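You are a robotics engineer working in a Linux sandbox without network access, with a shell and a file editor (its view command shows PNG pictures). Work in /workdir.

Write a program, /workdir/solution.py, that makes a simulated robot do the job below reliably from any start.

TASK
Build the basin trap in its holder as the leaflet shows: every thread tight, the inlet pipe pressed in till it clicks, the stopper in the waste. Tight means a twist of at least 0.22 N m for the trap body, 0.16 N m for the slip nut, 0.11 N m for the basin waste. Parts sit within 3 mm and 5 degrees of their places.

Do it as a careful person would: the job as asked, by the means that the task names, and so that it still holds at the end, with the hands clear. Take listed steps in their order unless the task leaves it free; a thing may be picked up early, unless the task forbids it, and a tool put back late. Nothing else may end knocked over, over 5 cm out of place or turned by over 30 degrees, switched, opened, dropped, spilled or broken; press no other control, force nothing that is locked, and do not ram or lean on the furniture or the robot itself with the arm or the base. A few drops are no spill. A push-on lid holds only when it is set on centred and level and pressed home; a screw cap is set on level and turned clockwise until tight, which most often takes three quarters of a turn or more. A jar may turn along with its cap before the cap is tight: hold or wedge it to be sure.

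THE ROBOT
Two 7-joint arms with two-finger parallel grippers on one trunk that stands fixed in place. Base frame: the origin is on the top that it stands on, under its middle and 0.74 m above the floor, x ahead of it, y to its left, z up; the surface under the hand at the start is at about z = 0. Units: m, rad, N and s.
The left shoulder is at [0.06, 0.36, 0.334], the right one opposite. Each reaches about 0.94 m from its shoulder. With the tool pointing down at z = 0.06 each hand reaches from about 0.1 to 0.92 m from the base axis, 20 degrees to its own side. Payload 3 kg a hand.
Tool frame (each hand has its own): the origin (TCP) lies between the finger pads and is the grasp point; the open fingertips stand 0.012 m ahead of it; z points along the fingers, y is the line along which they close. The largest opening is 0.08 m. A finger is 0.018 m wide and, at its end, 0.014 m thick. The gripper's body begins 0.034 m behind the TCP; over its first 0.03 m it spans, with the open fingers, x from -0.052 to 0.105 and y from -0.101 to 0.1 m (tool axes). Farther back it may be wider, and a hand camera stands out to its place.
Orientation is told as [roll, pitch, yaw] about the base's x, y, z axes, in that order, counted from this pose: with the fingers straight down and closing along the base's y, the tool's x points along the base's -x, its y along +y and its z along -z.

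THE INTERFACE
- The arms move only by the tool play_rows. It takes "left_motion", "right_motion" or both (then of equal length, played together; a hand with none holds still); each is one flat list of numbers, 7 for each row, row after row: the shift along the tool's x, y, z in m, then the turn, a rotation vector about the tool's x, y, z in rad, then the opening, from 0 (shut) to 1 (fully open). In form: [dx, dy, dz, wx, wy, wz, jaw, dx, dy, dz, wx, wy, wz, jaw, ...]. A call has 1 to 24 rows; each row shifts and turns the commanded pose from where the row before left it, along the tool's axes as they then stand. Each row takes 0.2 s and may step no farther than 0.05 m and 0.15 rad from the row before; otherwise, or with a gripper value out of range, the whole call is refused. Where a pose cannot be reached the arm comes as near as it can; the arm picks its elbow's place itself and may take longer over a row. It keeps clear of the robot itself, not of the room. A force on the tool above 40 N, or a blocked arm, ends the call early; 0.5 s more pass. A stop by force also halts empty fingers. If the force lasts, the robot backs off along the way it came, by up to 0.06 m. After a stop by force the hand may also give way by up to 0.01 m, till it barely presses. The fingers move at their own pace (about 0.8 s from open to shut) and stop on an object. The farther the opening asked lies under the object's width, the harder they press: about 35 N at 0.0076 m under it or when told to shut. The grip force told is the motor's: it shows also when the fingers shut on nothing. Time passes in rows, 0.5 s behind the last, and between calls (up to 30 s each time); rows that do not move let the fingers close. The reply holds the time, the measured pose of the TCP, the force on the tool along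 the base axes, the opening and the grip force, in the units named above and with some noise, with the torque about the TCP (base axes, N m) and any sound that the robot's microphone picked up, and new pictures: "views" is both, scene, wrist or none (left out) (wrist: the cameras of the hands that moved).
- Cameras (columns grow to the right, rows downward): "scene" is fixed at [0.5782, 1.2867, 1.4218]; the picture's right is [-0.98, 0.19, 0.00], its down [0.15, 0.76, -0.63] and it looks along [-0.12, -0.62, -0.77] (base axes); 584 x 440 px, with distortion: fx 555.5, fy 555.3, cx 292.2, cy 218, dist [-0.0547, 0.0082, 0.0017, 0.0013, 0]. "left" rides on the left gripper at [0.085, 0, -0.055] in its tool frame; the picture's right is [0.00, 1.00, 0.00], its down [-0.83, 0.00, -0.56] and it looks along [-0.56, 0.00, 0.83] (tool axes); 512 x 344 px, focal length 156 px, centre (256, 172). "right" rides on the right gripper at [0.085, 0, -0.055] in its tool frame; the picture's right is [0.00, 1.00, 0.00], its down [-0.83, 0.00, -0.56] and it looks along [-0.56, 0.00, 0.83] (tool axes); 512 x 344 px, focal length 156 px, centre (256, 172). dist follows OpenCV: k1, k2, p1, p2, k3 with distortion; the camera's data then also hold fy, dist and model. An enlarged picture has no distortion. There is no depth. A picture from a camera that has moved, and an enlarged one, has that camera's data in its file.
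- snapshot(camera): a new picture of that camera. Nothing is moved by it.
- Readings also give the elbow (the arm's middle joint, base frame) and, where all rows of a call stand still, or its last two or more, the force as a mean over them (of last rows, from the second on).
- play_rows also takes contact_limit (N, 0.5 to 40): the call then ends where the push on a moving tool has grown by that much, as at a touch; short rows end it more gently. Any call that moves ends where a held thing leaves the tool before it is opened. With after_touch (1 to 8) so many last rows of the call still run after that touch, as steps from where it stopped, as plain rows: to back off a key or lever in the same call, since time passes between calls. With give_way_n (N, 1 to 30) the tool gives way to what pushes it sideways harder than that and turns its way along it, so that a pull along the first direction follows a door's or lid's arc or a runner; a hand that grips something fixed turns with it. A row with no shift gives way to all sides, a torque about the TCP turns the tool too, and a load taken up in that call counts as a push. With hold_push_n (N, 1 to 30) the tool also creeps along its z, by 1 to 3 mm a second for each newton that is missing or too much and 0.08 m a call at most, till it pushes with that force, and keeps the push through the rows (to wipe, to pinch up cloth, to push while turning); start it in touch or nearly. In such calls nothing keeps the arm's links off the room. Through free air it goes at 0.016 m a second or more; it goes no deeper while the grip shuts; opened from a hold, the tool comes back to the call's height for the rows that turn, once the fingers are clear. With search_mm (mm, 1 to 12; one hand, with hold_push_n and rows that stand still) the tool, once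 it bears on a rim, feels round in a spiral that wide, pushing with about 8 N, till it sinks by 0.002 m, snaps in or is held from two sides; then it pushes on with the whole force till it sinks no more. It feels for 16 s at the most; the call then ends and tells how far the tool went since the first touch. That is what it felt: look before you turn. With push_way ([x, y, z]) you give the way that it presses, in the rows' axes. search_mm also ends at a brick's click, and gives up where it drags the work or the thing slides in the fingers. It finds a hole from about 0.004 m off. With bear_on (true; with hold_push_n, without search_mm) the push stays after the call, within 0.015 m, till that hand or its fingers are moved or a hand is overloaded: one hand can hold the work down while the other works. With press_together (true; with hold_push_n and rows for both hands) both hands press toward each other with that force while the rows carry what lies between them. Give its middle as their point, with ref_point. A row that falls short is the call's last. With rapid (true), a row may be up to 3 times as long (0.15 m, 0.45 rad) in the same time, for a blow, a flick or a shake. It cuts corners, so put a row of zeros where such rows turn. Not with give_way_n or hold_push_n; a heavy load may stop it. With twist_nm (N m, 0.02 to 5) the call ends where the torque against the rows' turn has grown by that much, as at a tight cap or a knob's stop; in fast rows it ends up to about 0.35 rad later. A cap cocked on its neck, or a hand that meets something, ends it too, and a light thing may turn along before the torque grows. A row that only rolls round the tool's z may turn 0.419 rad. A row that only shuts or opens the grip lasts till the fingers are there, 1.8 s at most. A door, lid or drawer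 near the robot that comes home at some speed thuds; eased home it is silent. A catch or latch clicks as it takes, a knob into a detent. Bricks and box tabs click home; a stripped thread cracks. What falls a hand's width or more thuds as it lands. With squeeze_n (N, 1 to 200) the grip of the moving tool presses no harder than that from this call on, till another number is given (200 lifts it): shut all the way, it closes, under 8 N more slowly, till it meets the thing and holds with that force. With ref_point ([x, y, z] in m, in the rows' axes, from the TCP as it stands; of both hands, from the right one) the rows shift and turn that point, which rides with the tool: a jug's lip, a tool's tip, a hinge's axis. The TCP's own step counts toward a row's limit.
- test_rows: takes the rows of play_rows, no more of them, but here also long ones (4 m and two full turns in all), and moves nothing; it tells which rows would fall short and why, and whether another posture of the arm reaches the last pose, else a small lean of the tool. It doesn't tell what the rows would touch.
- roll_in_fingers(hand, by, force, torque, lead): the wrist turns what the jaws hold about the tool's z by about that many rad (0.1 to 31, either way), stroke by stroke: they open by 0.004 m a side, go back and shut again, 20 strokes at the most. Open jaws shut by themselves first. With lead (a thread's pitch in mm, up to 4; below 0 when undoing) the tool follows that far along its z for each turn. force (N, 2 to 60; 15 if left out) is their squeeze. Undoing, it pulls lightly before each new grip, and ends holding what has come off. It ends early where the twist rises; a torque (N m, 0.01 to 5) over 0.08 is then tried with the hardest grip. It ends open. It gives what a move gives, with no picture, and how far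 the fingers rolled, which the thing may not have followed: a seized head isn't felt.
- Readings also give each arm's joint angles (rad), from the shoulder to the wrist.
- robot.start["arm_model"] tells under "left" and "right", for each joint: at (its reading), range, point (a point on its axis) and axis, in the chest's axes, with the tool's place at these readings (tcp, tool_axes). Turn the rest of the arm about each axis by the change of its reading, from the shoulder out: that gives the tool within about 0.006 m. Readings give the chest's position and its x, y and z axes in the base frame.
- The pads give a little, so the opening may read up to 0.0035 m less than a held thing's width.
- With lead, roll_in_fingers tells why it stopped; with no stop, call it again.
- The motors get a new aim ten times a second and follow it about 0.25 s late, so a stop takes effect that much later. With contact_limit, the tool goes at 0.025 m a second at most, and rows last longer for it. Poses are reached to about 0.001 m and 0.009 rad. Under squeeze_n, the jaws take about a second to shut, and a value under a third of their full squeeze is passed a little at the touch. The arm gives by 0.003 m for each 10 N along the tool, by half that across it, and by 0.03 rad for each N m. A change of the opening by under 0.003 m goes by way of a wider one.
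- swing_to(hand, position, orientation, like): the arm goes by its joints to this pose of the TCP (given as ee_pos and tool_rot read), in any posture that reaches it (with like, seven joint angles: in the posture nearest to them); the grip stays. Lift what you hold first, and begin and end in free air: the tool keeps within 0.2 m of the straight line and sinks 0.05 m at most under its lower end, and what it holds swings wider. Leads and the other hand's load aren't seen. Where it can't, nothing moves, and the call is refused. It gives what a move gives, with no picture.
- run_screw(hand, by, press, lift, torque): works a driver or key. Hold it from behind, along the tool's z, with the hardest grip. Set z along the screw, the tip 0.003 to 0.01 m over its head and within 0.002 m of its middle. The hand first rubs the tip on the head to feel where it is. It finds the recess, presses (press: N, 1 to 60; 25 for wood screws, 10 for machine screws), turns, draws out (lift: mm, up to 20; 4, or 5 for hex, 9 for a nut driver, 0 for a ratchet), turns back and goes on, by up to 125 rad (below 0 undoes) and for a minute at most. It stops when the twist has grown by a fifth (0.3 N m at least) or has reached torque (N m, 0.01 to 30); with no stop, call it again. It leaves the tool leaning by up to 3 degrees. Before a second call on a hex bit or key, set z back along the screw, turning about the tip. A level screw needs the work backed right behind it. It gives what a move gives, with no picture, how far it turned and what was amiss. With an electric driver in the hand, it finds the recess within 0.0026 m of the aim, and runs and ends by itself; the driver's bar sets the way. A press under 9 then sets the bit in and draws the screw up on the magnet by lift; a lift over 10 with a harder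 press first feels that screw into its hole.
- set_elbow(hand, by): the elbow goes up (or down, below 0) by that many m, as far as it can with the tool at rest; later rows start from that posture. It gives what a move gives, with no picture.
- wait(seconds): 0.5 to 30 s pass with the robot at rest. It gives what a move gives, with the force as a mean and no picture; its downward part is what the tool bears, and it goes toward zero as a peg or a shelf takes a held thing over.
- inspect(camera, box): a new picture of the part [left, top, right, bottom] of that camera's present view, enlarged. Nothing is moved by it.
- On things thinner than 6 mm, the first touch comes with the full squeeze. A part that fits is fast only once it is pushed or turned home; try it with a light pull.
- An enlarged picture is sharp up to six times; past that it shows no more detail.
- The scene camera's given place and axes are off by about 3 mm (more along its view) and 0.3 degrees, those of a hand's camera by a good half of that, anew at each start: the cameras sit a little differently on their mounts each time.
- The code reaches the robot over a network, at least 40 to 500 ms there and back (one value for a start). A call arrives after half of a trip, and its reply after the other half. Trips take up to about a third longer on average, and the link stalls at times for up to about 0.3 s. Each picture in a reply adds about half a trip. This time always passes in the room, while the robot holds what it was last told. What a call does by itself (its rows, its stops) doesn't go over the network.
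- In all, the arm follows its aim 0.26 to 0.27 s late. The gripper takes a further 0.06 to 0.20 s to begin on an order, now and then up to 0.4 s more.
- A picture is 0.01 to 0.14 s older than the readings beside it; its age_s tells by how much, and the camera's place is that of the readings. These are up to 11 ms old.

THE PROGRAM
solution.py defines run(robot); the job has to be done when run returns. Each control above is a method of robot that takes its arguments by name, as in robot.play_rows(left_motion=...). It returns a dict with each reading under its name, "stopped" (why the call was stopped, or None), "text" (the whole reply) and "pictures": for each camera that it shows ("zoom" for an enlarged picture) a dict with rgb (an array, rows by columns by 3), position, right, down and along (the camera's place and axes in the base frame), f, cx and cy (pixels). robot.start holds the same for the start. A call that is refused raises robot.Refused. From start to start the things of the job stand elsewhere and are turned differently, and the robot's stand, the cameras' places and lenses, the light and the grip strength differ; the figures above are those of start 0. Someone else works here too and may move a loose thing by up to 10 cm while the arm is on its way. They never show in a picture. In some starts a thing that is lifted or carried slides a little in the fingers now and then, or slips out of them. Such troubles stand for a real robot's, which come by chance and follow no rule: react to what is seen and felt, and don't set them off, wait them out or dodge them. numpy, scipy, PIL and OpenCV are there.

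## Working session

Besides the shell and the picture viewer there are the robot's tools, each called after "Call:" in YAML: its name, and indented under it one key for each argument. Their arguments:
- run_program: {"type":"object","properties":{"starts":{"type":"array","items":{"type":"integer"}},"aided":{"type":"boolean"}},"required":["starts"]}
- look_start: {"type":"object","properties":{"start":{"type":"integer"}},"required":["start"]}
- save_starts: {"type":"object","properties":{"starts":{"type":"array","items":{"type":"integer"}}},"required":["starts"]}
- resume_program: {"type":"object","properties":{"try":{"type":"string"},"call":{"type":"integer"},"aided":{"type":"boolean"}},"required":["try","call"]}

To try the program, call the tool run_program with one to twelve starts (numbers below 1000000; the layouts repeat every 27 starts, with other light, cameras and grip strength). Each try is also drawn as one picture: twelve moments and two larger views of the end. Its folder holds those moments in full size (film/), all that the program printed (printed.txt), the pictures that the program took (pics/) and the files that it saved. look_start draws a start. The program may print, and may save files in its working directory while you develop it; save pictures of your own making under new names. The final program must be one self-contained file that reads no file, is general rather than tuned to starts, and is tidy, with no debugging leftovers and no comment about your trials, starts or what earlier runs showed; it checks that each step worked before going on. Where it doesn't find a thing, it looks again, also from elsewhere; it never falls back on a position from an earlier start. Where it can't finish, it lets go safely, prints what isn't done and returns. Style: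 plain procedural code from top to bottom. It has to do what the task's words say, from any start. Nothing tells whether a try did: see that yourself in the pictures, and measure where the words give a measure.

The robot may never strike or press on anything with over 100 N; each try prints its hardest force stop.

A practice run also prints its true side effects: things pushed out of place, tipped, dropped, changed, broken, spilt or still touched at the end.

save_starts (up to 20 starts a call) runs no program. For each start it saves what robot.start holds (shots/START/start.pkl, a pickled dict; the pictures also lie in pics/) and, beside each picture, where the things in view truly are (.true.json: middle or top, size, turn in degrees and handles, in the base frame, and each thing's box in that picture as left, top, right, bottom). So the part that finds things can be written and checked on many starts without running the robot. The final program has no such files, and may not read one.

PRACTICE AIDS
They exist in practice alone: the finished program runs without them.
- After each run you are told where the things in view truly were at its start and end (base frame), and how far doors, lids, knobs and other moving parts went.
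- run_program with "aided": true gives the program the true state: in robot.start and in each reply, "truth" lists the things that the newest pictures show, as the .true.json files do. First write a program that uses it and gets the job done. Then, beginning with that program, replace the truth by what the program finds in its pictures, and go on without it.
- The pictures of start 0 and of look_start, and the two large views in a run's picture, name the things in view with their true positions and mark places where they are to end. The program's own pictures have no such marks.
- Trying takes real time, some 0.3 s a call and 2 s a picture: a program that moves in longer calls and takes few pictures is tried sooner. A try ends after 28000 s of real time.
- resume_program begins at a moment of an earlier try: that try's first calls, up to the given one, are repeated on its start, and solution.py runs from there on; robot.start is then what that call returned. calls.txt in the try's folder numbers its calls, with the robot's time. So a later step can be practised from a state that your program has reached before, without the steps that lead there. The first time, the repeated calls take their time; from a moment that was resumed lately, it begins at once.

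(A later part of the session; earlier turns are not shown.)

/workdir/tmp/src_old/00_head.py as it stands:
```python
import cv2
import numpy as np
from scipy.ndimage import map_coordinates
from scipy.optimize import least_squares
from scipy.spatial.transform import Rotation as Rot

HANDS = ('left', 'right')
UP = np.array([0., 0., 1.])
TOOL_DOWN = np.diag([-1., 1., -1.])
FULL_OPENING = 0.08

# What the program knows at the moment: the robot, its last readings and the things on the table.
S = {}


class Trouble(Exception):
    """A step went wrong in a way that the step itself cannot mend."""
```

```bash
cd /workdir && ls && wc -l src/*.py && cat mk.sh && cat src/00_head.py src/10_parts.py src/20_kin.py
```

```text
dev.py
devlib.py
ex1.py
ex2.py
ex3.py
ex4.py
ex5.py
exhead.py
harness.py
mk.sh
mock.py
mont.py
pics
runs
shots
solution.py
src
start0
sub.py
tmp
vw.py
   21 src/00_head.py
   71 src/10_parts.py
  186 src/20_kin.py
  153 src/30_move.py
   99 src/40_see.py
  200 src/45_fit.py
  213 src/47_find.py
  154 src/50_plan.py
  194 src/60_look.py
  376 src/70_work.py
 1667 total
#!/bin/bash
# mk.sh [state.pkl] -> dev solution ; mk.sh final -> plain solution
cd /workdir
if [ "$1" = final ]; then cat src/*.py > solution.py; else echo -n "$1" > tmp/resume.txt; cat src/*.py harness.py > solution.py; fi
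python3 -c "import ast;ast.parse(open('solution.py').read())"
import cv2
import numpy as np
from scipy.spatial.transform import Rotation as Rot

HANDS = ('left', 'right')
UP = np.array([0., 0., 1.])
TOOL_DOWN = np.diag([-1., 1., -1.])
FULL_OPENING, FINGERTIP = 0.08, 0.012
YAWS = np.radians(np.arange(0, 360, 15))

# What the program knows at the moment: the robot, its last readings and the things on the table.
S = {}


class Trouble(Exception):
    """A step went wrong in a way that the step itself cannot mend."""


class Missing(Trouble):
    """A part is not where it was held or put."""

# ---------------------------------------------------------------- the things of the job

def shape(colour, outline, rims, **more):
    """A turned part: its section as (radius, height) in mm, and which corners of it show as sharp circles."""
    outline = np.array(outline, float) / 1000
    return dict(colour=colour, outline=outline, rims=outline[rims], radius=outline[:, 0].max(),
                height=outline[:, 1].max(), **more)


PARTS = {
    'trap cup': shape('pale', [(0, 0), (22.5, 0), (22.5, 14), (28.95, 14.2), (29.1, 40.3), (24, 40.3), (25, 52),
                               (21, 52), (20.3, 51), (20.3, 14), (0, 14)], [3, 4, 6, 7]),
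    'hair catcher': shape('teal', [(0, 0), (19.85, 0), (20, 52), (17.7, 52), (17.5, 2), (0, 2)], [1, 2, 3]),
    'cup seal': shape('black', [(26.2, 0), (28.85, 0), (29.1, 4), (25.75, 4)], [0, 1, 2, 3]),
    'trap body': shape('pale', [(25, 0), (29.55, 0), (29.5, 12), (26, 12), (26, 60), (24, 62), (18.5, 62), (19, 74),
                                (16.7, 74), (16.3, 60), (22, 60)], [1, 7, 8]),
    'dip pipe': shape('pale', [(13.5, 0), (15.75, 0), (16, 90), (19.4, 90), (19.4, 91.85), (16, 92), (16.05, 110),
                               (13.5, 110)], [1, 4, 6, 7]),
    'neck seal': shape('red', [(17.3, 0), (19.25, 0), (19.55, 6), (16.5, 6)], [0, 1, 2, 3]),
    'slip nut': shape('pale', [(20, 0), (24.7, 0), (24.7, 22.3), (23, 24), (16.65, 24), (16.8, 20.3), (20, 20.3)],
                      [1, 2, 4, 5]),
    'inlet pipe': shape('pale', [(10.4, 0), (12.55, 0), (13, 15), (16, 15), (16, 32), (25.1, 32.5), (25.1, 48),
                                 (22.15, 48), (21.2, 47), (21.2, 35), (10.45, 35)], [1, 5, 6, 7, 10]),
    'waste washer': shape('blue', [(14.6, 0), (20.05, 0), (20.35, 4), (14.1, 4)], [0, 1, 2, 3]),
    'basin waste': shape('chrome', [(17, 0), (20.15, 0), (20.5, 29), (29.25, 29.1), (29.3, 35.9), (28, 37), (18, 37),
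                                    (17, 36)], [1, 3, 4, 6]),
    'waste stopper': shape('black', [(0, 0), (16.5, 0), (16.5, 7), (21, 7), (21, 10), (7, 11), (7, 26.5), (5.5, 28),
                                     (0, 28)], [3, 4, 6]),
}
SEALS = ('cup seal', 'neck seal', 'waste washer')
SOFT_SEALS, SQUASHED = SEALS[:2], 0.465
# The rim on which a ring may hang: its height and radius, where a finger presses and how far it wipes outward.
RIMS = {'cup seal': (0.062, 0.024, 0.031, 0.007), 'neck seal': (0.1496, 0.0145, 0.014, 0.007),
        'waste washer': (0.1826, 0.023, 0.027, -0.007)}
HEX_FOOT = 0.0222
# The outlet of the trap body: its height, and its pipe and its ring as (from, to, radius) along the body's x.
OUTLET_HEIGHT, OUTLET = 0.0373, np.array([(0.026, 0.0442, 0.0157), (0.0442, 0.056, 0.0194)])
HOLDER_PLATE = (0.0602, 0.05, 0.0095)
HOLDER_HEXAGONS, HOLDER_TOP = (0.0237, 0.0342), 0.02245
BOARD, RIB_TOP = (0.11, 0.038, 0.01), 0.018
LEAFLET_WIDTH, LEAFLET_DEPTH, LEAFLET_HEIGHT, LEAFLET_LEAN = 0.42, 0.195, 0.265, 0.125

TABLE_COLOUR = np.array([52., 73., 97.])
THREAD_PITCH, TURN_TO_TIGHT = 0.0024, np.radians(730)
# Where the second hand holds the inlet pipe, and how far the first can turn the waste above it at a time.
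STEADY_HEIGHT, STROKE = 0.155, 1.1


def step(grip, width, squeeze, seat, run=0.0, twist=0.0):
    """A step of the leaflet; lengths are given in mm.

    The part is gripped at a height over its foot, where the fingers read the width.
    Its foot ends at the seat's height; a threaded part is set on higher by its run and turned to the twist (N m).
    """
    return dict(grip=grip / 1000, width=width / 1000, squeeze=squeeze, seat=seat / 1000, rest=(seat + run) / 1000,
                twist=twist)


STEPS = {
    'trap cup': step(36, 56.5, 30, 10),
    'hair catcher': step(52, 39.1, 20, 23.9),
    'cup seal': step(10.5, 26.6, 10, 50),
    'trap body': step(76, 39, 30, 54, run=4.8, twist=0.31),
    'dip pipe': step(106, 31.5, 25, 39.6),
    'neck seal': step(10.5, 18.2, 10, 131.6),
    'slip nut': step(15, 49.4, 25, 118.1, run=6.3, twist=0.23),
    'inlet pipe': step(40, 49.4, 30, 134.6),
    'waste washer': step(11, 40, 10, 169.5),
    'basin waste': step(36, 57.1, 30, 173, run=5.8, twist=0.16),
    'waste stopper': step(27, 13.5, 25, 203.5),
}
# ---------------------------------------------------------------- geometry of the robot

# Balls that fill the right arm (the left is its mirror image): link, place from the shoulder at zero angles, radius.
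LINK_BALLS = np.array([
    [1, 0, 0, -.17, .06], [1, 0, -.01, -.11, .062], [1, 0, -.045, -.055, .06], [1, 0, -.07, 0, .062],
    [2, 0, 0, 0, .06], [2, 0, .07, 0, .062], [2, 0, .045, .055, .06], [2, 0, .01, .11, .062], [2, 0, 0, .17, .06],
    [3, 0, 0, .22, .058], [3, .035, .03, .27, .056], [3, .0825, .055, .316, .058],
    [4, .0825, -.055, .316, .058], [4, .04, -.03, .365, .056], [4, 0, 0, .415, .058],
    [5, 0, 0, .47, .058], [5, 0, .04, .525, .052], [5, 0, .072, .585, .042], [5, 0, .085, .64, .042],
    [5, 0, .075, .7, .056], [6, 0, 0, .7, .054], [6, -.045, 0, .695, .05], [6, -.088, 0, .66, .05],
    [6, -.088, 0, .715, .047], [7, -.088, 0, .76, .046], [7, -.088, 0, .79, .046]])
# Balls that fill the gripper's body and its camera, in the tool frame.
HAND_BALLS = np.array(
    [[0, y, -.058, .025] for y in np.linspace(-.075, .075, 7)]
    + [[0, y, -.088, .031] for y in np.linspace(-.072, .072, 5)]
    + [[0, y, z, r] for y, z, r in ((-.088, -.048, .016), (.088, -.048, .016), (-.06, -.125, .03), (.06, -.125, .03))]
    + [[-.036, y, z, .02] for y in (-.014, .014) for z in (-.058, -.08)]
    + [[.09, 0, -.062, .022], [.06, 0, -.08, .014]])
# Balls that fill the feet of both arms and the mast between them, in the base frame.
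FOOT_BALLS = np.array(
    [[x, side * .36 + y, z, r] for side in (1, -1)
     for x, y, z, r in ((.06, 0, .03, .068), (.06, 0, .1, .062), (-.02, 0, .05, .08), (.01, .06, .01, .03),
                        (.01, -.06, .01, .03), (.06, 0, .18, .06))])
MAST_BALLS = np.array(
    [[0, 0, .025, .056], [0, 0, .07, .042]]
    + [[x, y, .1, .018] for x in (-.09, -.05, .02, .045, .068) for y in (-.014, .014)]
    + [[-.226 * (z - .11), 0, z, .028] for z in np.arange(.13, 1.1, .04)])
SHOULDER_BALLS = np.array([[.06, side * .36, .33, .058] for side in (1, -1)])
# How near the robot's own control lets an arm come to the feet and to the other arm.
FOOT_GAP, ARM_GAP = 0.048, 0.024


def unit(v):
    return v / np.linalg.norm(v, axis=-1, keepdims=True)


def heading(angle):
    return np.stack([np.cos(angle), np.sin(angle), 0 * angle], -1)


def bearing(vector):
    return np.arctan2(vector[..., 1], vector[..., 0])


def wrap(angle, period=2 * np.pi):
    return (angle + period / 2) % period - period / 2


def turned(vector):
    return Rot.from_rotvec(vector).as_matrix()


def tool_axes(yaw, pitch=0.0, roll=0.0):
    """Tool axes for the angles as the robot tells them."""
    return Rot.from_euler('xyz', np.stack(np.broadcast_arrays(roll, pitch, yaw), -1)).as_matrix() @ TOOL_DOWN


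def tool_angles(axes):
    return Rot.from_matrix(axes @ TOOL_DOWN).as_euler('xyz')


def load_arm(start, hand):
    """The arm's joints and tool in the base frame with all angles at zero."""
    model = start['arm_model'][hand]
    turn, shift, points, axes = np.eye(3), np.array(start['chest position'], float), [], []
    for point, axis, angle in zip(np.array(model['point']), unit(np.array(model['axis'])), model['at']):
        points.append(turn @ point + shift)
        axes.append(turn @ axis)
        back = turned(-angle * axis)
        shift, turn = shift + turn @ (point - back @ point), turn @ back
    mirror = [1, -1 if hand == 'left' else 1, 1]
    return dict(points=np.array(points), axes=np.array(axes), range=np.array(model['range']),
                cross=np.array([np.cross(np.eye(3), axis) for axis in axes]),
                tcp=turn @ model['tcp'] + shift, tool=turn @ np.array(model['tool_axes']).T,
                balls=LINK_BALLS[:, 1:4] * mirror + points[0])


def forward(hand, q):
    """For rows of joint angles: the TCP, the tool axes, and each link's turn and shift."""
    arm, q = S['arm'][hand], np.atleast_2d(q)
    turn, shift, turns, shifts = np.eye(3)[None], np.zeros((1, 3)), [], []
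    for i, (k, point) in enumerate(zip(arm['cross'], arm['points'])):
        angle = q[:, i, None, None]
        step = np.eye(3) + np.sin(angle) * k + (1 - np.cos(angle)) * (k @ k)
        shift, turn = shift + (turn @ (point - step @ point)[..., None])[..., 0], turn @ step
        turns.append(turn)
        shifts.append(shift)
    return turn @ arm['tcp'] + shift, turn @ arm['tool'], np.stack(turns, 1), np.stack(shifts, 1)


def inverse(hand, place, axes, q, rounds=30, margin=0.05):
    """Joint angles near the rows of q that reach the poses, and which of them do."""
    arm, q = S['arm'][hand], np.array(np.atleast_2d(q), float)
    low, high = arm['range'][:, 0] + margin, arm['range'][:, 1] - margin
    for left in range(rounds, -1, -1):
        q = np.clip(q, low, high)
        tcp, tool, turns, shifts = forward(hand, q)
        error = np.hstack([place - tcp, 0.3 * Rot.from_matrix(axes @ tool.transpose(0, 2, 1)).as_rotvec()])
        done = np.linalg.norm(error, axis=1) < 5e-4
        if left == 0 or done.all():
            return q, done
        axis = np.einsum('nkij,kj->nki', turns, arm['axes'])
        lever = tcp[:, None] - np.einsum('nkij,kj->nki', turns, arm['points']) - shifts
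        jacobian = np.concatenate([np.cross(axis, lever), 0.3 * axis], 2)
        for _ in range(2):
            square = jacobian.transpose(0, 2, 1) @ jacobian + 4e-4 * np.eye(6)
            step = (jacobian @ np.linalg.solve(square, error[..., None]))[..., 0]
            jacobian = jacobian * ~((q <= low) & (step < 0) | (q >= high) & (step > 0))[..., None]
        q = q + step * np.minimum(1, 0.5 / (np.abs(step).max(1, keepdims=True) + 1e-9))


def postures(hand, place, axes, tries=6):
    """Several elbow-up postures for each pose: the index of the pose and the joint angles."""
    arm, side = S['arm'][hand], -1 if hand == 'left' else 1
    axes = axes.reshape(-1, 3, 3)
    index = np.repeat(np.arange(len(axes)), tries)
    place, axes = np.broadcast_to(place, (len(axes), 3))[index], axes[index]
    wrist = place - 0.2 * axes[:, :, 2] - arm['points'][0]
    swing, reach, yaw = bearing(wrist), np.hypot(wrist[:, 0], wrist[:, 1]), bearing(axes[:, :, 1]) - np.pi / 2
    middle = arm['range'][6].mean()
    q = np.tile([0., 0., 0., 0., 0., 1., 0.], (len(index), 1))
    q[:, 0], q[:, 1], q[:, 3] = side * swing, 2.2 * reach - 0.9, 3.6 - 3 * reach
    q[:, 6] = middle + wrap(side * (swing - yaw) - middle)
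    scatter = S['random'].normal(size=q.shape) * [.7, .5, .7, .1, .7, .3, .5]
    scatter[::tries] = 0
    q, done = inverse(hand, place, axes, q + scatter)
    return index[done], q[done]


def awkwardness(hand, q):
    """How far postures are from an upright elbow with room left in every joint."""
    limits = S['arm'][hand]['range']
    room = np.minimum(q - limits[:, 0], limits[:, 1] - q)
    elbow = robot_balls(hand, q, 0)[0][:, 11:13, 2].mean(1)
    return (0.25 * (q[:, 2] ** 2 + q[:, 4] ** 2) + 12 * (np.maximum(0.3 - room, 0) ** 2).sum(1)
            + 8 * np.maximum(0.5 - elbow, 0) + 3 * np.maximum(0.95 - q[:, 3], 0))


def robot_balls(hand, q, opening, load=()):
    """Middles and radii of the balls that fill an arm, its gripper, its fingers and its load."""
    tcp, tool, turns, shifts = forward(hand, q)
    link = LINK_BALLS[:, 0].astype(int) - 1
    fingers = [[0, side * (opening / 2 + y), z, r] for side in (1, -1)
               for y, z, r in ((.006, .001, .011), (.012, -.02, .014))]
    local = np.vstack([HAND_BALLS, fingers, *load])
    middles = np.concatenate([np.einsum('nbij,bj->nbi', turns[:, link], S['arm'][hand]['balls']) + shifts[:, link],
                              np.einsum('nij,bj->nbi', tool, local[:, :3]) + tcp[:, None]], 1)
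    return middles, np.concatenate([LINK_BALLS[:, 4], local[:, 3]])


def ball_gap(middles, radii, others, other_radii):
    """The least gap, for each row, between two sets of balls."""
    square = ((middles ** 2).sum(-1)[..., None] + (others ** 2).sum(-1)[..., None, :]
              - 2 * middles @ np.swapaxes(others, -1, -2))
    return (np.sqrt(np.maximum(square, 0)) - radii[:, None] - other_radii).min((1, 2))


def clearance(hand, q, opening, load=(), skip=(), alone=False):
    """The least gap, for each posture, to the robot itself, the room and the things not in skip."""
    middles, radii = robot_balls(hand, q, opening, load)
    fingers = len(LINK_BALLS) + len(HAND_BALLS)
    gaps = [3 * (ball_gap(middles[:, 9:], radii[9:], FOOT_BALLS[:, :3], FOOT_BALLS[:, 3]) - FOOT_GAP),
            ball_gap(middles[:, 9:], radii[9:], MAST_BALLS[:, :3], MAST_BALLS[:, 3]) - 0.005,
            ball_gap(middles[:, 19:], radii[19:], middles[:, :9], radii[:9]) - 0.01,
            (middles[:, 9:fingers, 2] - radii[9:fingers]).min(1) - 0.01]
    other = other_hand(hand)
    theirs, their_radii = robot_balls(other, joints(other), FULL_OPENING, S['load'][other])
    if alone:
        theirs, their_radii = SHOULDER_BALLS[None, [HANDS.index(other)], :3], SHOULDER_BALLS[:1, 3]
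    gaps.append(2 * (ball_gap(middles, radii, theirs[0], their_radii) - ARM_GAP))
    for barred in S['barred']:
        gaps.append(3 * (np.abs(middles[:, len(LINK_BALLS):fingers] - barred).max((1, 2)) - 0.02))
    middles, radii = middles[:, 9:], radii[9:]
    for name, (x, y, radius, top) in obstacles():
        if name not in skip:
            out, over = np.hypot(middles[..., 0] - x, middles[..., 1] - y) - radius, middles[..., 2] - top
            gap = np.hypot(np.maximum(out, 0), np.maximum(over, 0)) + np.minimum(np.maximum(out, over), 0)
            gaps.append((gap - radii).min(1))
    for planes in S['solids'].values():
        gaps.append(((middles @ planes[:, :3].T - planes[:, 3]).max(-1) - radii).min(1))
    return np.min(gaps, 0)


def other_hand(hand):
    return HANDS[1 - HANDS.index(hand)]
```

```bash
cd /workdir && cat src/30_move.py src/50_plan.py
```

```text
# ---------------------------------------------------------------- moving

def call(control, **arguments):
    """Use a control of the robot and keep its readings."""
    reply = getattr(S['robot'], control)(**arguments)
    if 'left_ee_pos' in reply:
        S['now'] = reply
    S['sounds'] += str(reply.get('heard', ''))
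    return reply


def joints(hand):
    return np.array(S['now'][hand + '_joint angles'])


def pose(hand):
    roll, pitch, yaw = S['now'][hand + '_tool_rot']
    return np.array(S['now'][hand + '_ee_pos']), tool_axes(yaw, pitch, roll)


def play(hand, steps, **options):
    """Play rows of six numbers with the grip as last told."""
    rows = [float(value) for step in steps for value in (*step, S['jaw'][hand])]
    return call('play_rows', **{hand + '_motion': rows}, **options)


def bar(place, axes):
    """Keep the plans of this step away from a pose that the robot would not take."""
    S['barred'].append(place + HAND_BALLS[:, :3] @ axes.T)


def shift(hand, offset, turn=(0, 0, 0), stride=0.03, **options):
    """Shift and turn the tool in a straight line; both are given along the base axes."""
    axes, offset = pose(hand)[1], np.array(offset, float)
    turn = axes.T @ turn
    count = int(max(1, np.ceil(np.linalg.norm(offset) / stride), np.ceil(np.linalg.norm(turn) / 0.14)))
    steps = [[*((axes @ turned(turn * i / count)).T @ offset / count), *(turn / count)] for i in range(count)]
    for first in range(0, count, 24):
        reply = play(hand, steps[first:first + 24], **options)
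        if reply['stopped']:
            break
    return reply


def glide(hand, place, axes=None, **options):
    """Go to a pose in a straight line."""
    here, now = pose(hand)
    turn = np.zeros(3) if axes is None else Rot.from_matrix(axes @ now.T).as_rotvec()
    return shift(hand, place - here, turn, **options)


def set_opening(hand, opening, **options):
    S['jaw'][hand] = float(np.clip(opening / FULL_OPENING, 0, 1))
    return play(hand, np.zeros((2, 6)), **options)


def way_is_free(hand, start, goal, need):
    """Whether the straight way by the joints keeps the gap needed, or near its ends as much as they have."""
    count = int(np.abs(goal - start).max() / 0.04) + 3
    way = np.linspace(start, goal, count)
    gap = clearance(hand, way, S['now'][hand + '_opening'], S['load'][hand])
    tcp = forward(hand, way)[0]
    least = np.minimum(gap[0] + 0.15 * np.linalg.norm(tcp - tcp[0], axis=1),
                       gap[-1] + 0.15 * np.linalg.norm(tcp - tcp[-1], axis=1)) - 0.003
    return (gap >= np.minimum(need, least)).all() and tcp[:, 2].min() > min(tcp[0, 2], tcp[-1, 2]) - 0.02


def stops_between(hand, start, goal):
    """Random raised postures near the straight way, and folded ones all round; the shortest detours first."""
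    random = S['random']
    near = start + random.uniform(-0.1, 1.1, (150, 1)) * (goal - start) + random.normal(size=(150, 7)) * 0.15
    tcp, tool = forward(hand, near)[:2]
    tcp += random.normal(size=tcp.shape) * 0.06
    tcp[:, 2] = np.maximum(tcp[:, 2], random.uniform(0.2, 0.48, len(tcp)))
    folded = start + random.uniform(-0.2, 1.2, (150, 1)) * (goal - start)
    folded[:, 1:6] = random.uniform([-1.4, -0.5, 1.5, -0.4, -0.4], [0.3, 0.5, 2.8, 0.4, 0.4], (150, 5))
    folded[:, 5] += np.pi - folded[:, 1] - folded[:, 3]
    limits = S['arm'][hand]['range']
    stops = np.clip(np.vstack([inverse(hand, tcp, tool, near)[0], folded]), limits[:, 0] + 0.1, limits[:, 1] - 0.1)
    return stops[np.argsort(np.linalg.norm(stops - start, axis=1) + np.linalg.norm(stops - goal, axis=1))]


def find_way(hand, goal):
    """Postures that lead to the goal through free air, found by growing ways from both ends till they meet."""
    start = joints(hand)
    for need in (0.035, 0.02, 0.008):
        if way_is_free(hand, start, goal, need):
            return [goal]
        stops, trees = stops_between(hand, start, goal), ([[start]], [[goal]])
        for stop in stops[clearance(hand, stops, S['now'][hand + '_opening'], S['load'][hand]) > need]:
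            links = []
            for tree in trees:
                nearest = tree[:1] + sorted(tree[1:], key=lambda way: np.linalg.norm(way[-1] - stop))[:2]
                link = next((way for way in nearest if way_is_free(hand, way[-1], stop, need)), None)
                if link:
                    tree.append(link + [stop])
                    links.append(link)
            if len(links) == 2:
                return links[0][1:] + [stop] + links[1][::-1]
    return None


def travel(hand, goal):
    """Bring the arm into a posture, in swings short enough to keep to the planned way."""
    free = clearance(hand, goal, S['now'][hand + '_opening'], S['load'][hand])[0] > -0.002
    way = find_way(hand, goal) if free else None
    if way is None:
        raise Trouble('no free way for the %s arm' % hand)
    for stop in way:
        start = joints(hand)
        count = int(np.ceil(max(np.abs(stop - start)[:6].max() / 0.6, abs(stop[6] - start[6]) / 1.5, 1e-3)))
        for q in np.linspace(start, stop, count + 1)[1:]:
            tcp, tool = forward(hand, q)[:2]
            try:
                reply = call('swing_to', hand=hand, position=tcp[0].tolist(),
                             orientation=tool_angles(tool[0]).tolist(), like=q.tolist())
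            except S['robot'].Refused as refusal:
                bar(tcp[0], tool[0])
                raise Trouble('the %s arm cannot swing there: %s' % (hand, refusal))
            if reply['stopped']:
                raise Trouble('the %s arm was stopped: %s' % (hand, reply['stopped']))
    call('wait', seconds=0.5)


def approach(hand, place, axes, way=UP):
    """Come up to a pose from the side that way points to, in stages and stopping at a touch; tells if it got there."""
    for distance in (0.02, 0.007, 0):
        if (pose(hand)[0] - place) @ way > distance + 0.003 or distance == 0:
            reply = glide(hand, place + distance * way, axes, contact_limit=6)
            if 'out of reach' in reply['text'] and np.linalg.norm(pose(hand)[0] - place - distance * way) > 0.003:
                bar(place, axes)
                return False
            if reply['stopped']:
                return False
    return True


def settle(hand, place, within):
    """Bob over a place till the arm, which lands a little differently each time, stands that near to it."""
    for slack in np.linspace(1, 3, 25):
        here, axes = pose(hand)
        if np.linalg.norm((place - here)[:2]) < within * slack and abs(place[2] - here[2]) < 0.001 * slack:
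            break
        play(hand, [[*(axes.T @ offset), 0, 0, 0] for offset in (0.002 * UP, 0.6 * (place - here) - 0.002 * UP)])


def push_down(hand, force, rows=6, **options):
    """Let the tool creep down till it pushes with a force."""
    way = -pose(hand)[1][2]
    if way[2] < 0.999:
        options['push_way'] = way.tolist()
    return play(hand, np.zeros((rows, 6)), hold_push_n=force, **options)


# ---------------------------------------------------------------- planning

def obstacles():
    """Upright cylinders that stand for the things on the table: name, then x, y, radius and top."""
    found = []
    if S['holder'] is not None:
        found += [('holder', (*S['holder'][:2], 0.078, 0.012)), ('holder', (*S['holder'][:2], 0.04, HOLDER_TOP))]
    if S['board'] is not None:
        along = heading(S['board'][2])[:2]
        found += [('board', (*(S['board'][:2] + s * along), 0.048, RIB_TOP)) for s in np.linspace(-0.08, 0.08, 5)]
    for name, thing in S['things'].items():
        if name != S['held']:
            part, axis = PARTS[name], thing['axes'][:, 2]
            middle, lean = thing['foot'] + axis * part['height'] / 2, np.hypot(*axis[:2])
            top = middle[2] + abs(axis[2]) * part['height'] / 2 + lean * part['radius']
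            found.append((name, (*middle[:2], np.hypot(part['radius'], lean * part['height'] / 2), top)))
            if name == 'trap body':
                outlet = thing['foot'] + thing['axes'] @ [0.038, 0, OUTLET_HEIGHT]
                found.append(('outlet', (*outlet[:2], 0.026, outlet[2] + OUTLET[1, 2])))
    return found


def trap_top():
    return max([HOLDER_TOP] + [S['things'][name]['foot'][2] + PARTS[name]['height'] for name in S['built']])


def plan_column(hand, low, rise, axes, opening, skip=(), way=None, tries=6):
    """The ways, best first, in which a tool with any of these axes can draw back from a place, or from one each."""
    index, q = postures(hand, low, axes, tries)
    if not len(q):
        return []
    low, axes = np.broadcast_to(low, (len(axes), 3))[index], axes[index]
    track, gap, good = [], np.ones(len(q)), np.ones(len(q), bool)
    for distance in np.linspace(0, rise, int(rise / 0.03) + 2):
        q, done = inverse(hand, low + distance * (-axes[:, :, 2] if way is None else way), axes, q, rounds=8)
        track.append(q)
        gap, good = np.minimum(gap, clearance(hand, q, opening, skip=skip, alone=True)), good & done
    cost = np.maximum(awkwardness(hand, track[0]), awkwardness(hand, q)) + 1500 * np.maximum(0.04 - gap, 0) ** 2
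    return [dict(hand=hand, cost=cost[i], index=index[i], axes=axes[i], track=np.array(track)[:, i], opening=opening)
            for i in np.argsort(cost) if good[i] and gap[i] > 0]


def cheapest(plans, what):
    if not plans:
        raise Trouble('no arm can reach ' + what)
    return min(plans, key=lambda plan: plan['cost'])


def wide_opening(name):
    """An opening that clears a part where it is gripped."""
    return 2 * PARTS[name]['radius'] + 0.011 if name in SEALS else min(STEPS[name]['width'] + 0.025, FULL_OPENING)


def placing_axes(name, hold, free=False):
    """Tool axes that stand a held part upright, and turned as the holder or the leaflet asks unless free."""
    tilt = np.cross(hold[1][:, 2], -UP)
    size = np.arctan2(np.linalg.norm(tilt), -hold[1][2, 2])
    level = turned(unit(tilt) * size) if size > 0.03 else np.eye(3)
    front, yaws = TOOL_DOWN @ level @ hold[1][:, 0], YAWS
    if name == 'trap cup' and not free:
        yaws = S['holder'][2] + np.arange(6) * np.pi / 3 - bearing(front)
    if name == 'trap body' and not free:
        yaws = np.array([bearing(S['table'][3]) + TURN_TO_TIGHT - bearing(front)])
    return tool_axes(yaws) @ level


def plan_over_trap(hand, name, foot_in_hand, axes):
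    """Ways to lower a held part from above the trap to its place."""
    rest = np.append(S['holder'][:2], trap_top() if name in SEALS else STEPS[name]['seat'])
    return plan_column(hand, rest - axes @ foot_in_hand, trap_top() + (0.03 if name in SEALS else 0.022) - rest[2],
                       axes, wide_opening(name), S['built'] + ['holder', 'outlet'], UP)


def plan_grasp(name):
    """The best hand and way to take a part from where it stands, given that this hand must also set it on."""
    thing, grip = S['things'][name], STEPS[name]['grip']
    on_rib = name in SEALS and thing['foot'][2] > RIB_TOP / 2
    own = [name] + ['outlet'] * (name == 'trap body') + ['board'] * int(on_rib)
    leans = ((0, 0), (0.3, 2), (-0.3, 2), (0.6, 4), (-0.6, 4))
    choices = [(YAWS, max(grip, FINGERTIP + 0.001), lean, extra + 10 * on_rib) for lean, extra in leans]
    if on_rib:
        aslant = np.array([0, -0.2, 0.2] if name in SOFT_SEALS else [0, -0.3, 0.3, -0.6, 0.6, -0.9, 0.9])
        along_board = S['board'][2] + np.pi / 2 + np.concatenate([aslant, aslant + np.pi])
        choices = [(along_board, grip, lean, extra + 2 * (lean != 0)) for lean, extra in leans] + choices
    plans = []
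    for yaws, grip, lean, extra in choices:
        if plans and extra > cheapest(plans, name)['cost']:
            break
        axes, grip = tool_axes(yaws) @ turned([0, lean, 0]), grip + 0.006 * min(abs(lean), 0.4)
        for hand in HANDS:
            grasps = plan_column(hand, thing['foot'] + grip * UP, PARTS[name]['height'] + 0.05 - grip, axes,
                                 wide_opening(name), own)
            hold = -grip * axes[0][2], axes[0].T
            over = plan_over_trap(hand, name, hold[0], placing_axes(name, hold, free=True)) if grasps else []
            for plan in grasps if over else []:
                plan['cost'] += extra + over[0]['cost'] + 0.15 * (hand != S['hand'])
                plan['cost'] += outlet_cost(plan, over) if name == 'trap body' else 0
                plans.append(dict(plan, grip=grip, busy=np.vstack([plan['track'][::-1], over[0]['track']])))
    return cheapest(plans, 'the ' + name)


def outlet_cost(grasp, over):
    """What speaks against a grasp of the trap body: an outlet out of sight, or an awkward turn to set it on."""
    outlet = grasp['axes'].T @ S['things']['trap body']['axes']
    wanted = placing_axes('trap body', (None, outlet))[0]
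    costs = [plan['cost'] for plan in over if plan['axes'][:, 1] @ wanted[:, 1] > 0.99]
    return 2 * (outlet[0, 0] - 0.3) ** 2 + min(costs + [over[0]['cost'] + 5]) - over[0]['cost']


def plan_steadying():
    """A way for one hand to hold the inlet pipe from the side, with one for the other to turn the waste above it."""
    inlet, inward = S['things']['inlet pipe']['foot'], heading(YAWS)
    level = np.stack([np.tile(-UP, (len(YAWS), 1)), np.cross(UP, inward), inward], -1) @ turned([0, 0.07, 0])
    neck = np.append(inlet[:2], STEADY_HEIGHT) - 0.003 * inward
    flange = np.append(inlet[:2], STEPS['basin waste']['seat'] + STEPS['basin waste']['grip'])
    swing = np.outer([-0.5, 0, 0.5], np.eye(7)[6]) * STROKE
    pairs = []
    for hand in HANDS:
        helper = other_hand(hand)
        turns = plan_column(hand, flange, 0.04, tool_axes(YAWS), FULL_OPENING, S['built'])
        for side in plan_column(helper, neck, 0.07, level, 0.06, S['built'], tries=16)[:40]:
            theirs, radii = robot_balls(helper, side['track'][0], 0.04)
            for turn in [one for one in turns if (one['index'] - side['index']) % (len(YAWS) // 2) == 0][:4]:
                busy = np.vstack([turn['track'][0] + swing, turn['track'][-1]])
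                gap = ball_gap(*robot_balls(hand, busy, FULL_OPENING), theirs[0], radii).min()
                cost = side['cost'] + awkwardness(hand, busy).max() + 1500 * max(0.05 - gap, 0) ** 2
                pairs += [dict(cost=cost, side=side, turn=turn)] * int(gap > ARM_GAP)
    return cheapest(pairs, 'the inlet pipe from the side')


def make_room(hand, busy):
    """Have the other arm wait where it is clear of this hand's arm in the busy postures."""
    other, busy = other_hand(hand), np.vstack([busy, np.linspace(joints(hand), busy[0], 6)])
    parks = np.array([joints(other)] + [[swing, lift, 0, bend, 0, np.pi - lift - bend, -0.8]
                                        for swing in np.linspace(-2.7, 2.7, 28)
                                        for lift, bend in ((-0.1, 2.15), (-0.5, 2.4), (-0.9, 2.5), (-0.9, 2.2))])
    middles, radii = robot_balls(hand, busy, FULL_OPENING)
    gap = ball_gap(*robot_balls(other, parks, FULL_OPENING), middles.reshape(-1, 3), np.tile(radii, len(busy)))
    room = np.array([clearance(other, q, FULL_OPENING, alone=True) for q in np.linspace(parks, parks[0], 6)[:-2]])
    distance = np.abs(parks - parks[0])[:, :6].max(1)
    cost = (400 * np.maximum(0.08 - gap, 0) ** 2 + 2000 * np.maximum(0.03 - room[0], 0) ** 2
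            + 100 * ((gap < ARM_GAP + 0.004) | (room[0] < 0.002)) - 15 * np.minimum(room.min(0), 0)
            + 0.04 * distance + 0.1 * (distance > 0) + 0.3 * np.maximum(parks[:, 0], 0))
    for best in np.argsort(cost)[:6]:
        if best == 0 or find_way(other, parks[best]):
            return travel(other, parks[best]) if best else None


def go_to_start(plan):
    """Bring a plan's hand to the far end of its way, with the other arm clear of it."""
    make_room(plan['hand'], plan.get('busy', plan['track'][::-1]))
    travel(plan['hand'], plan['track'][-1])
```

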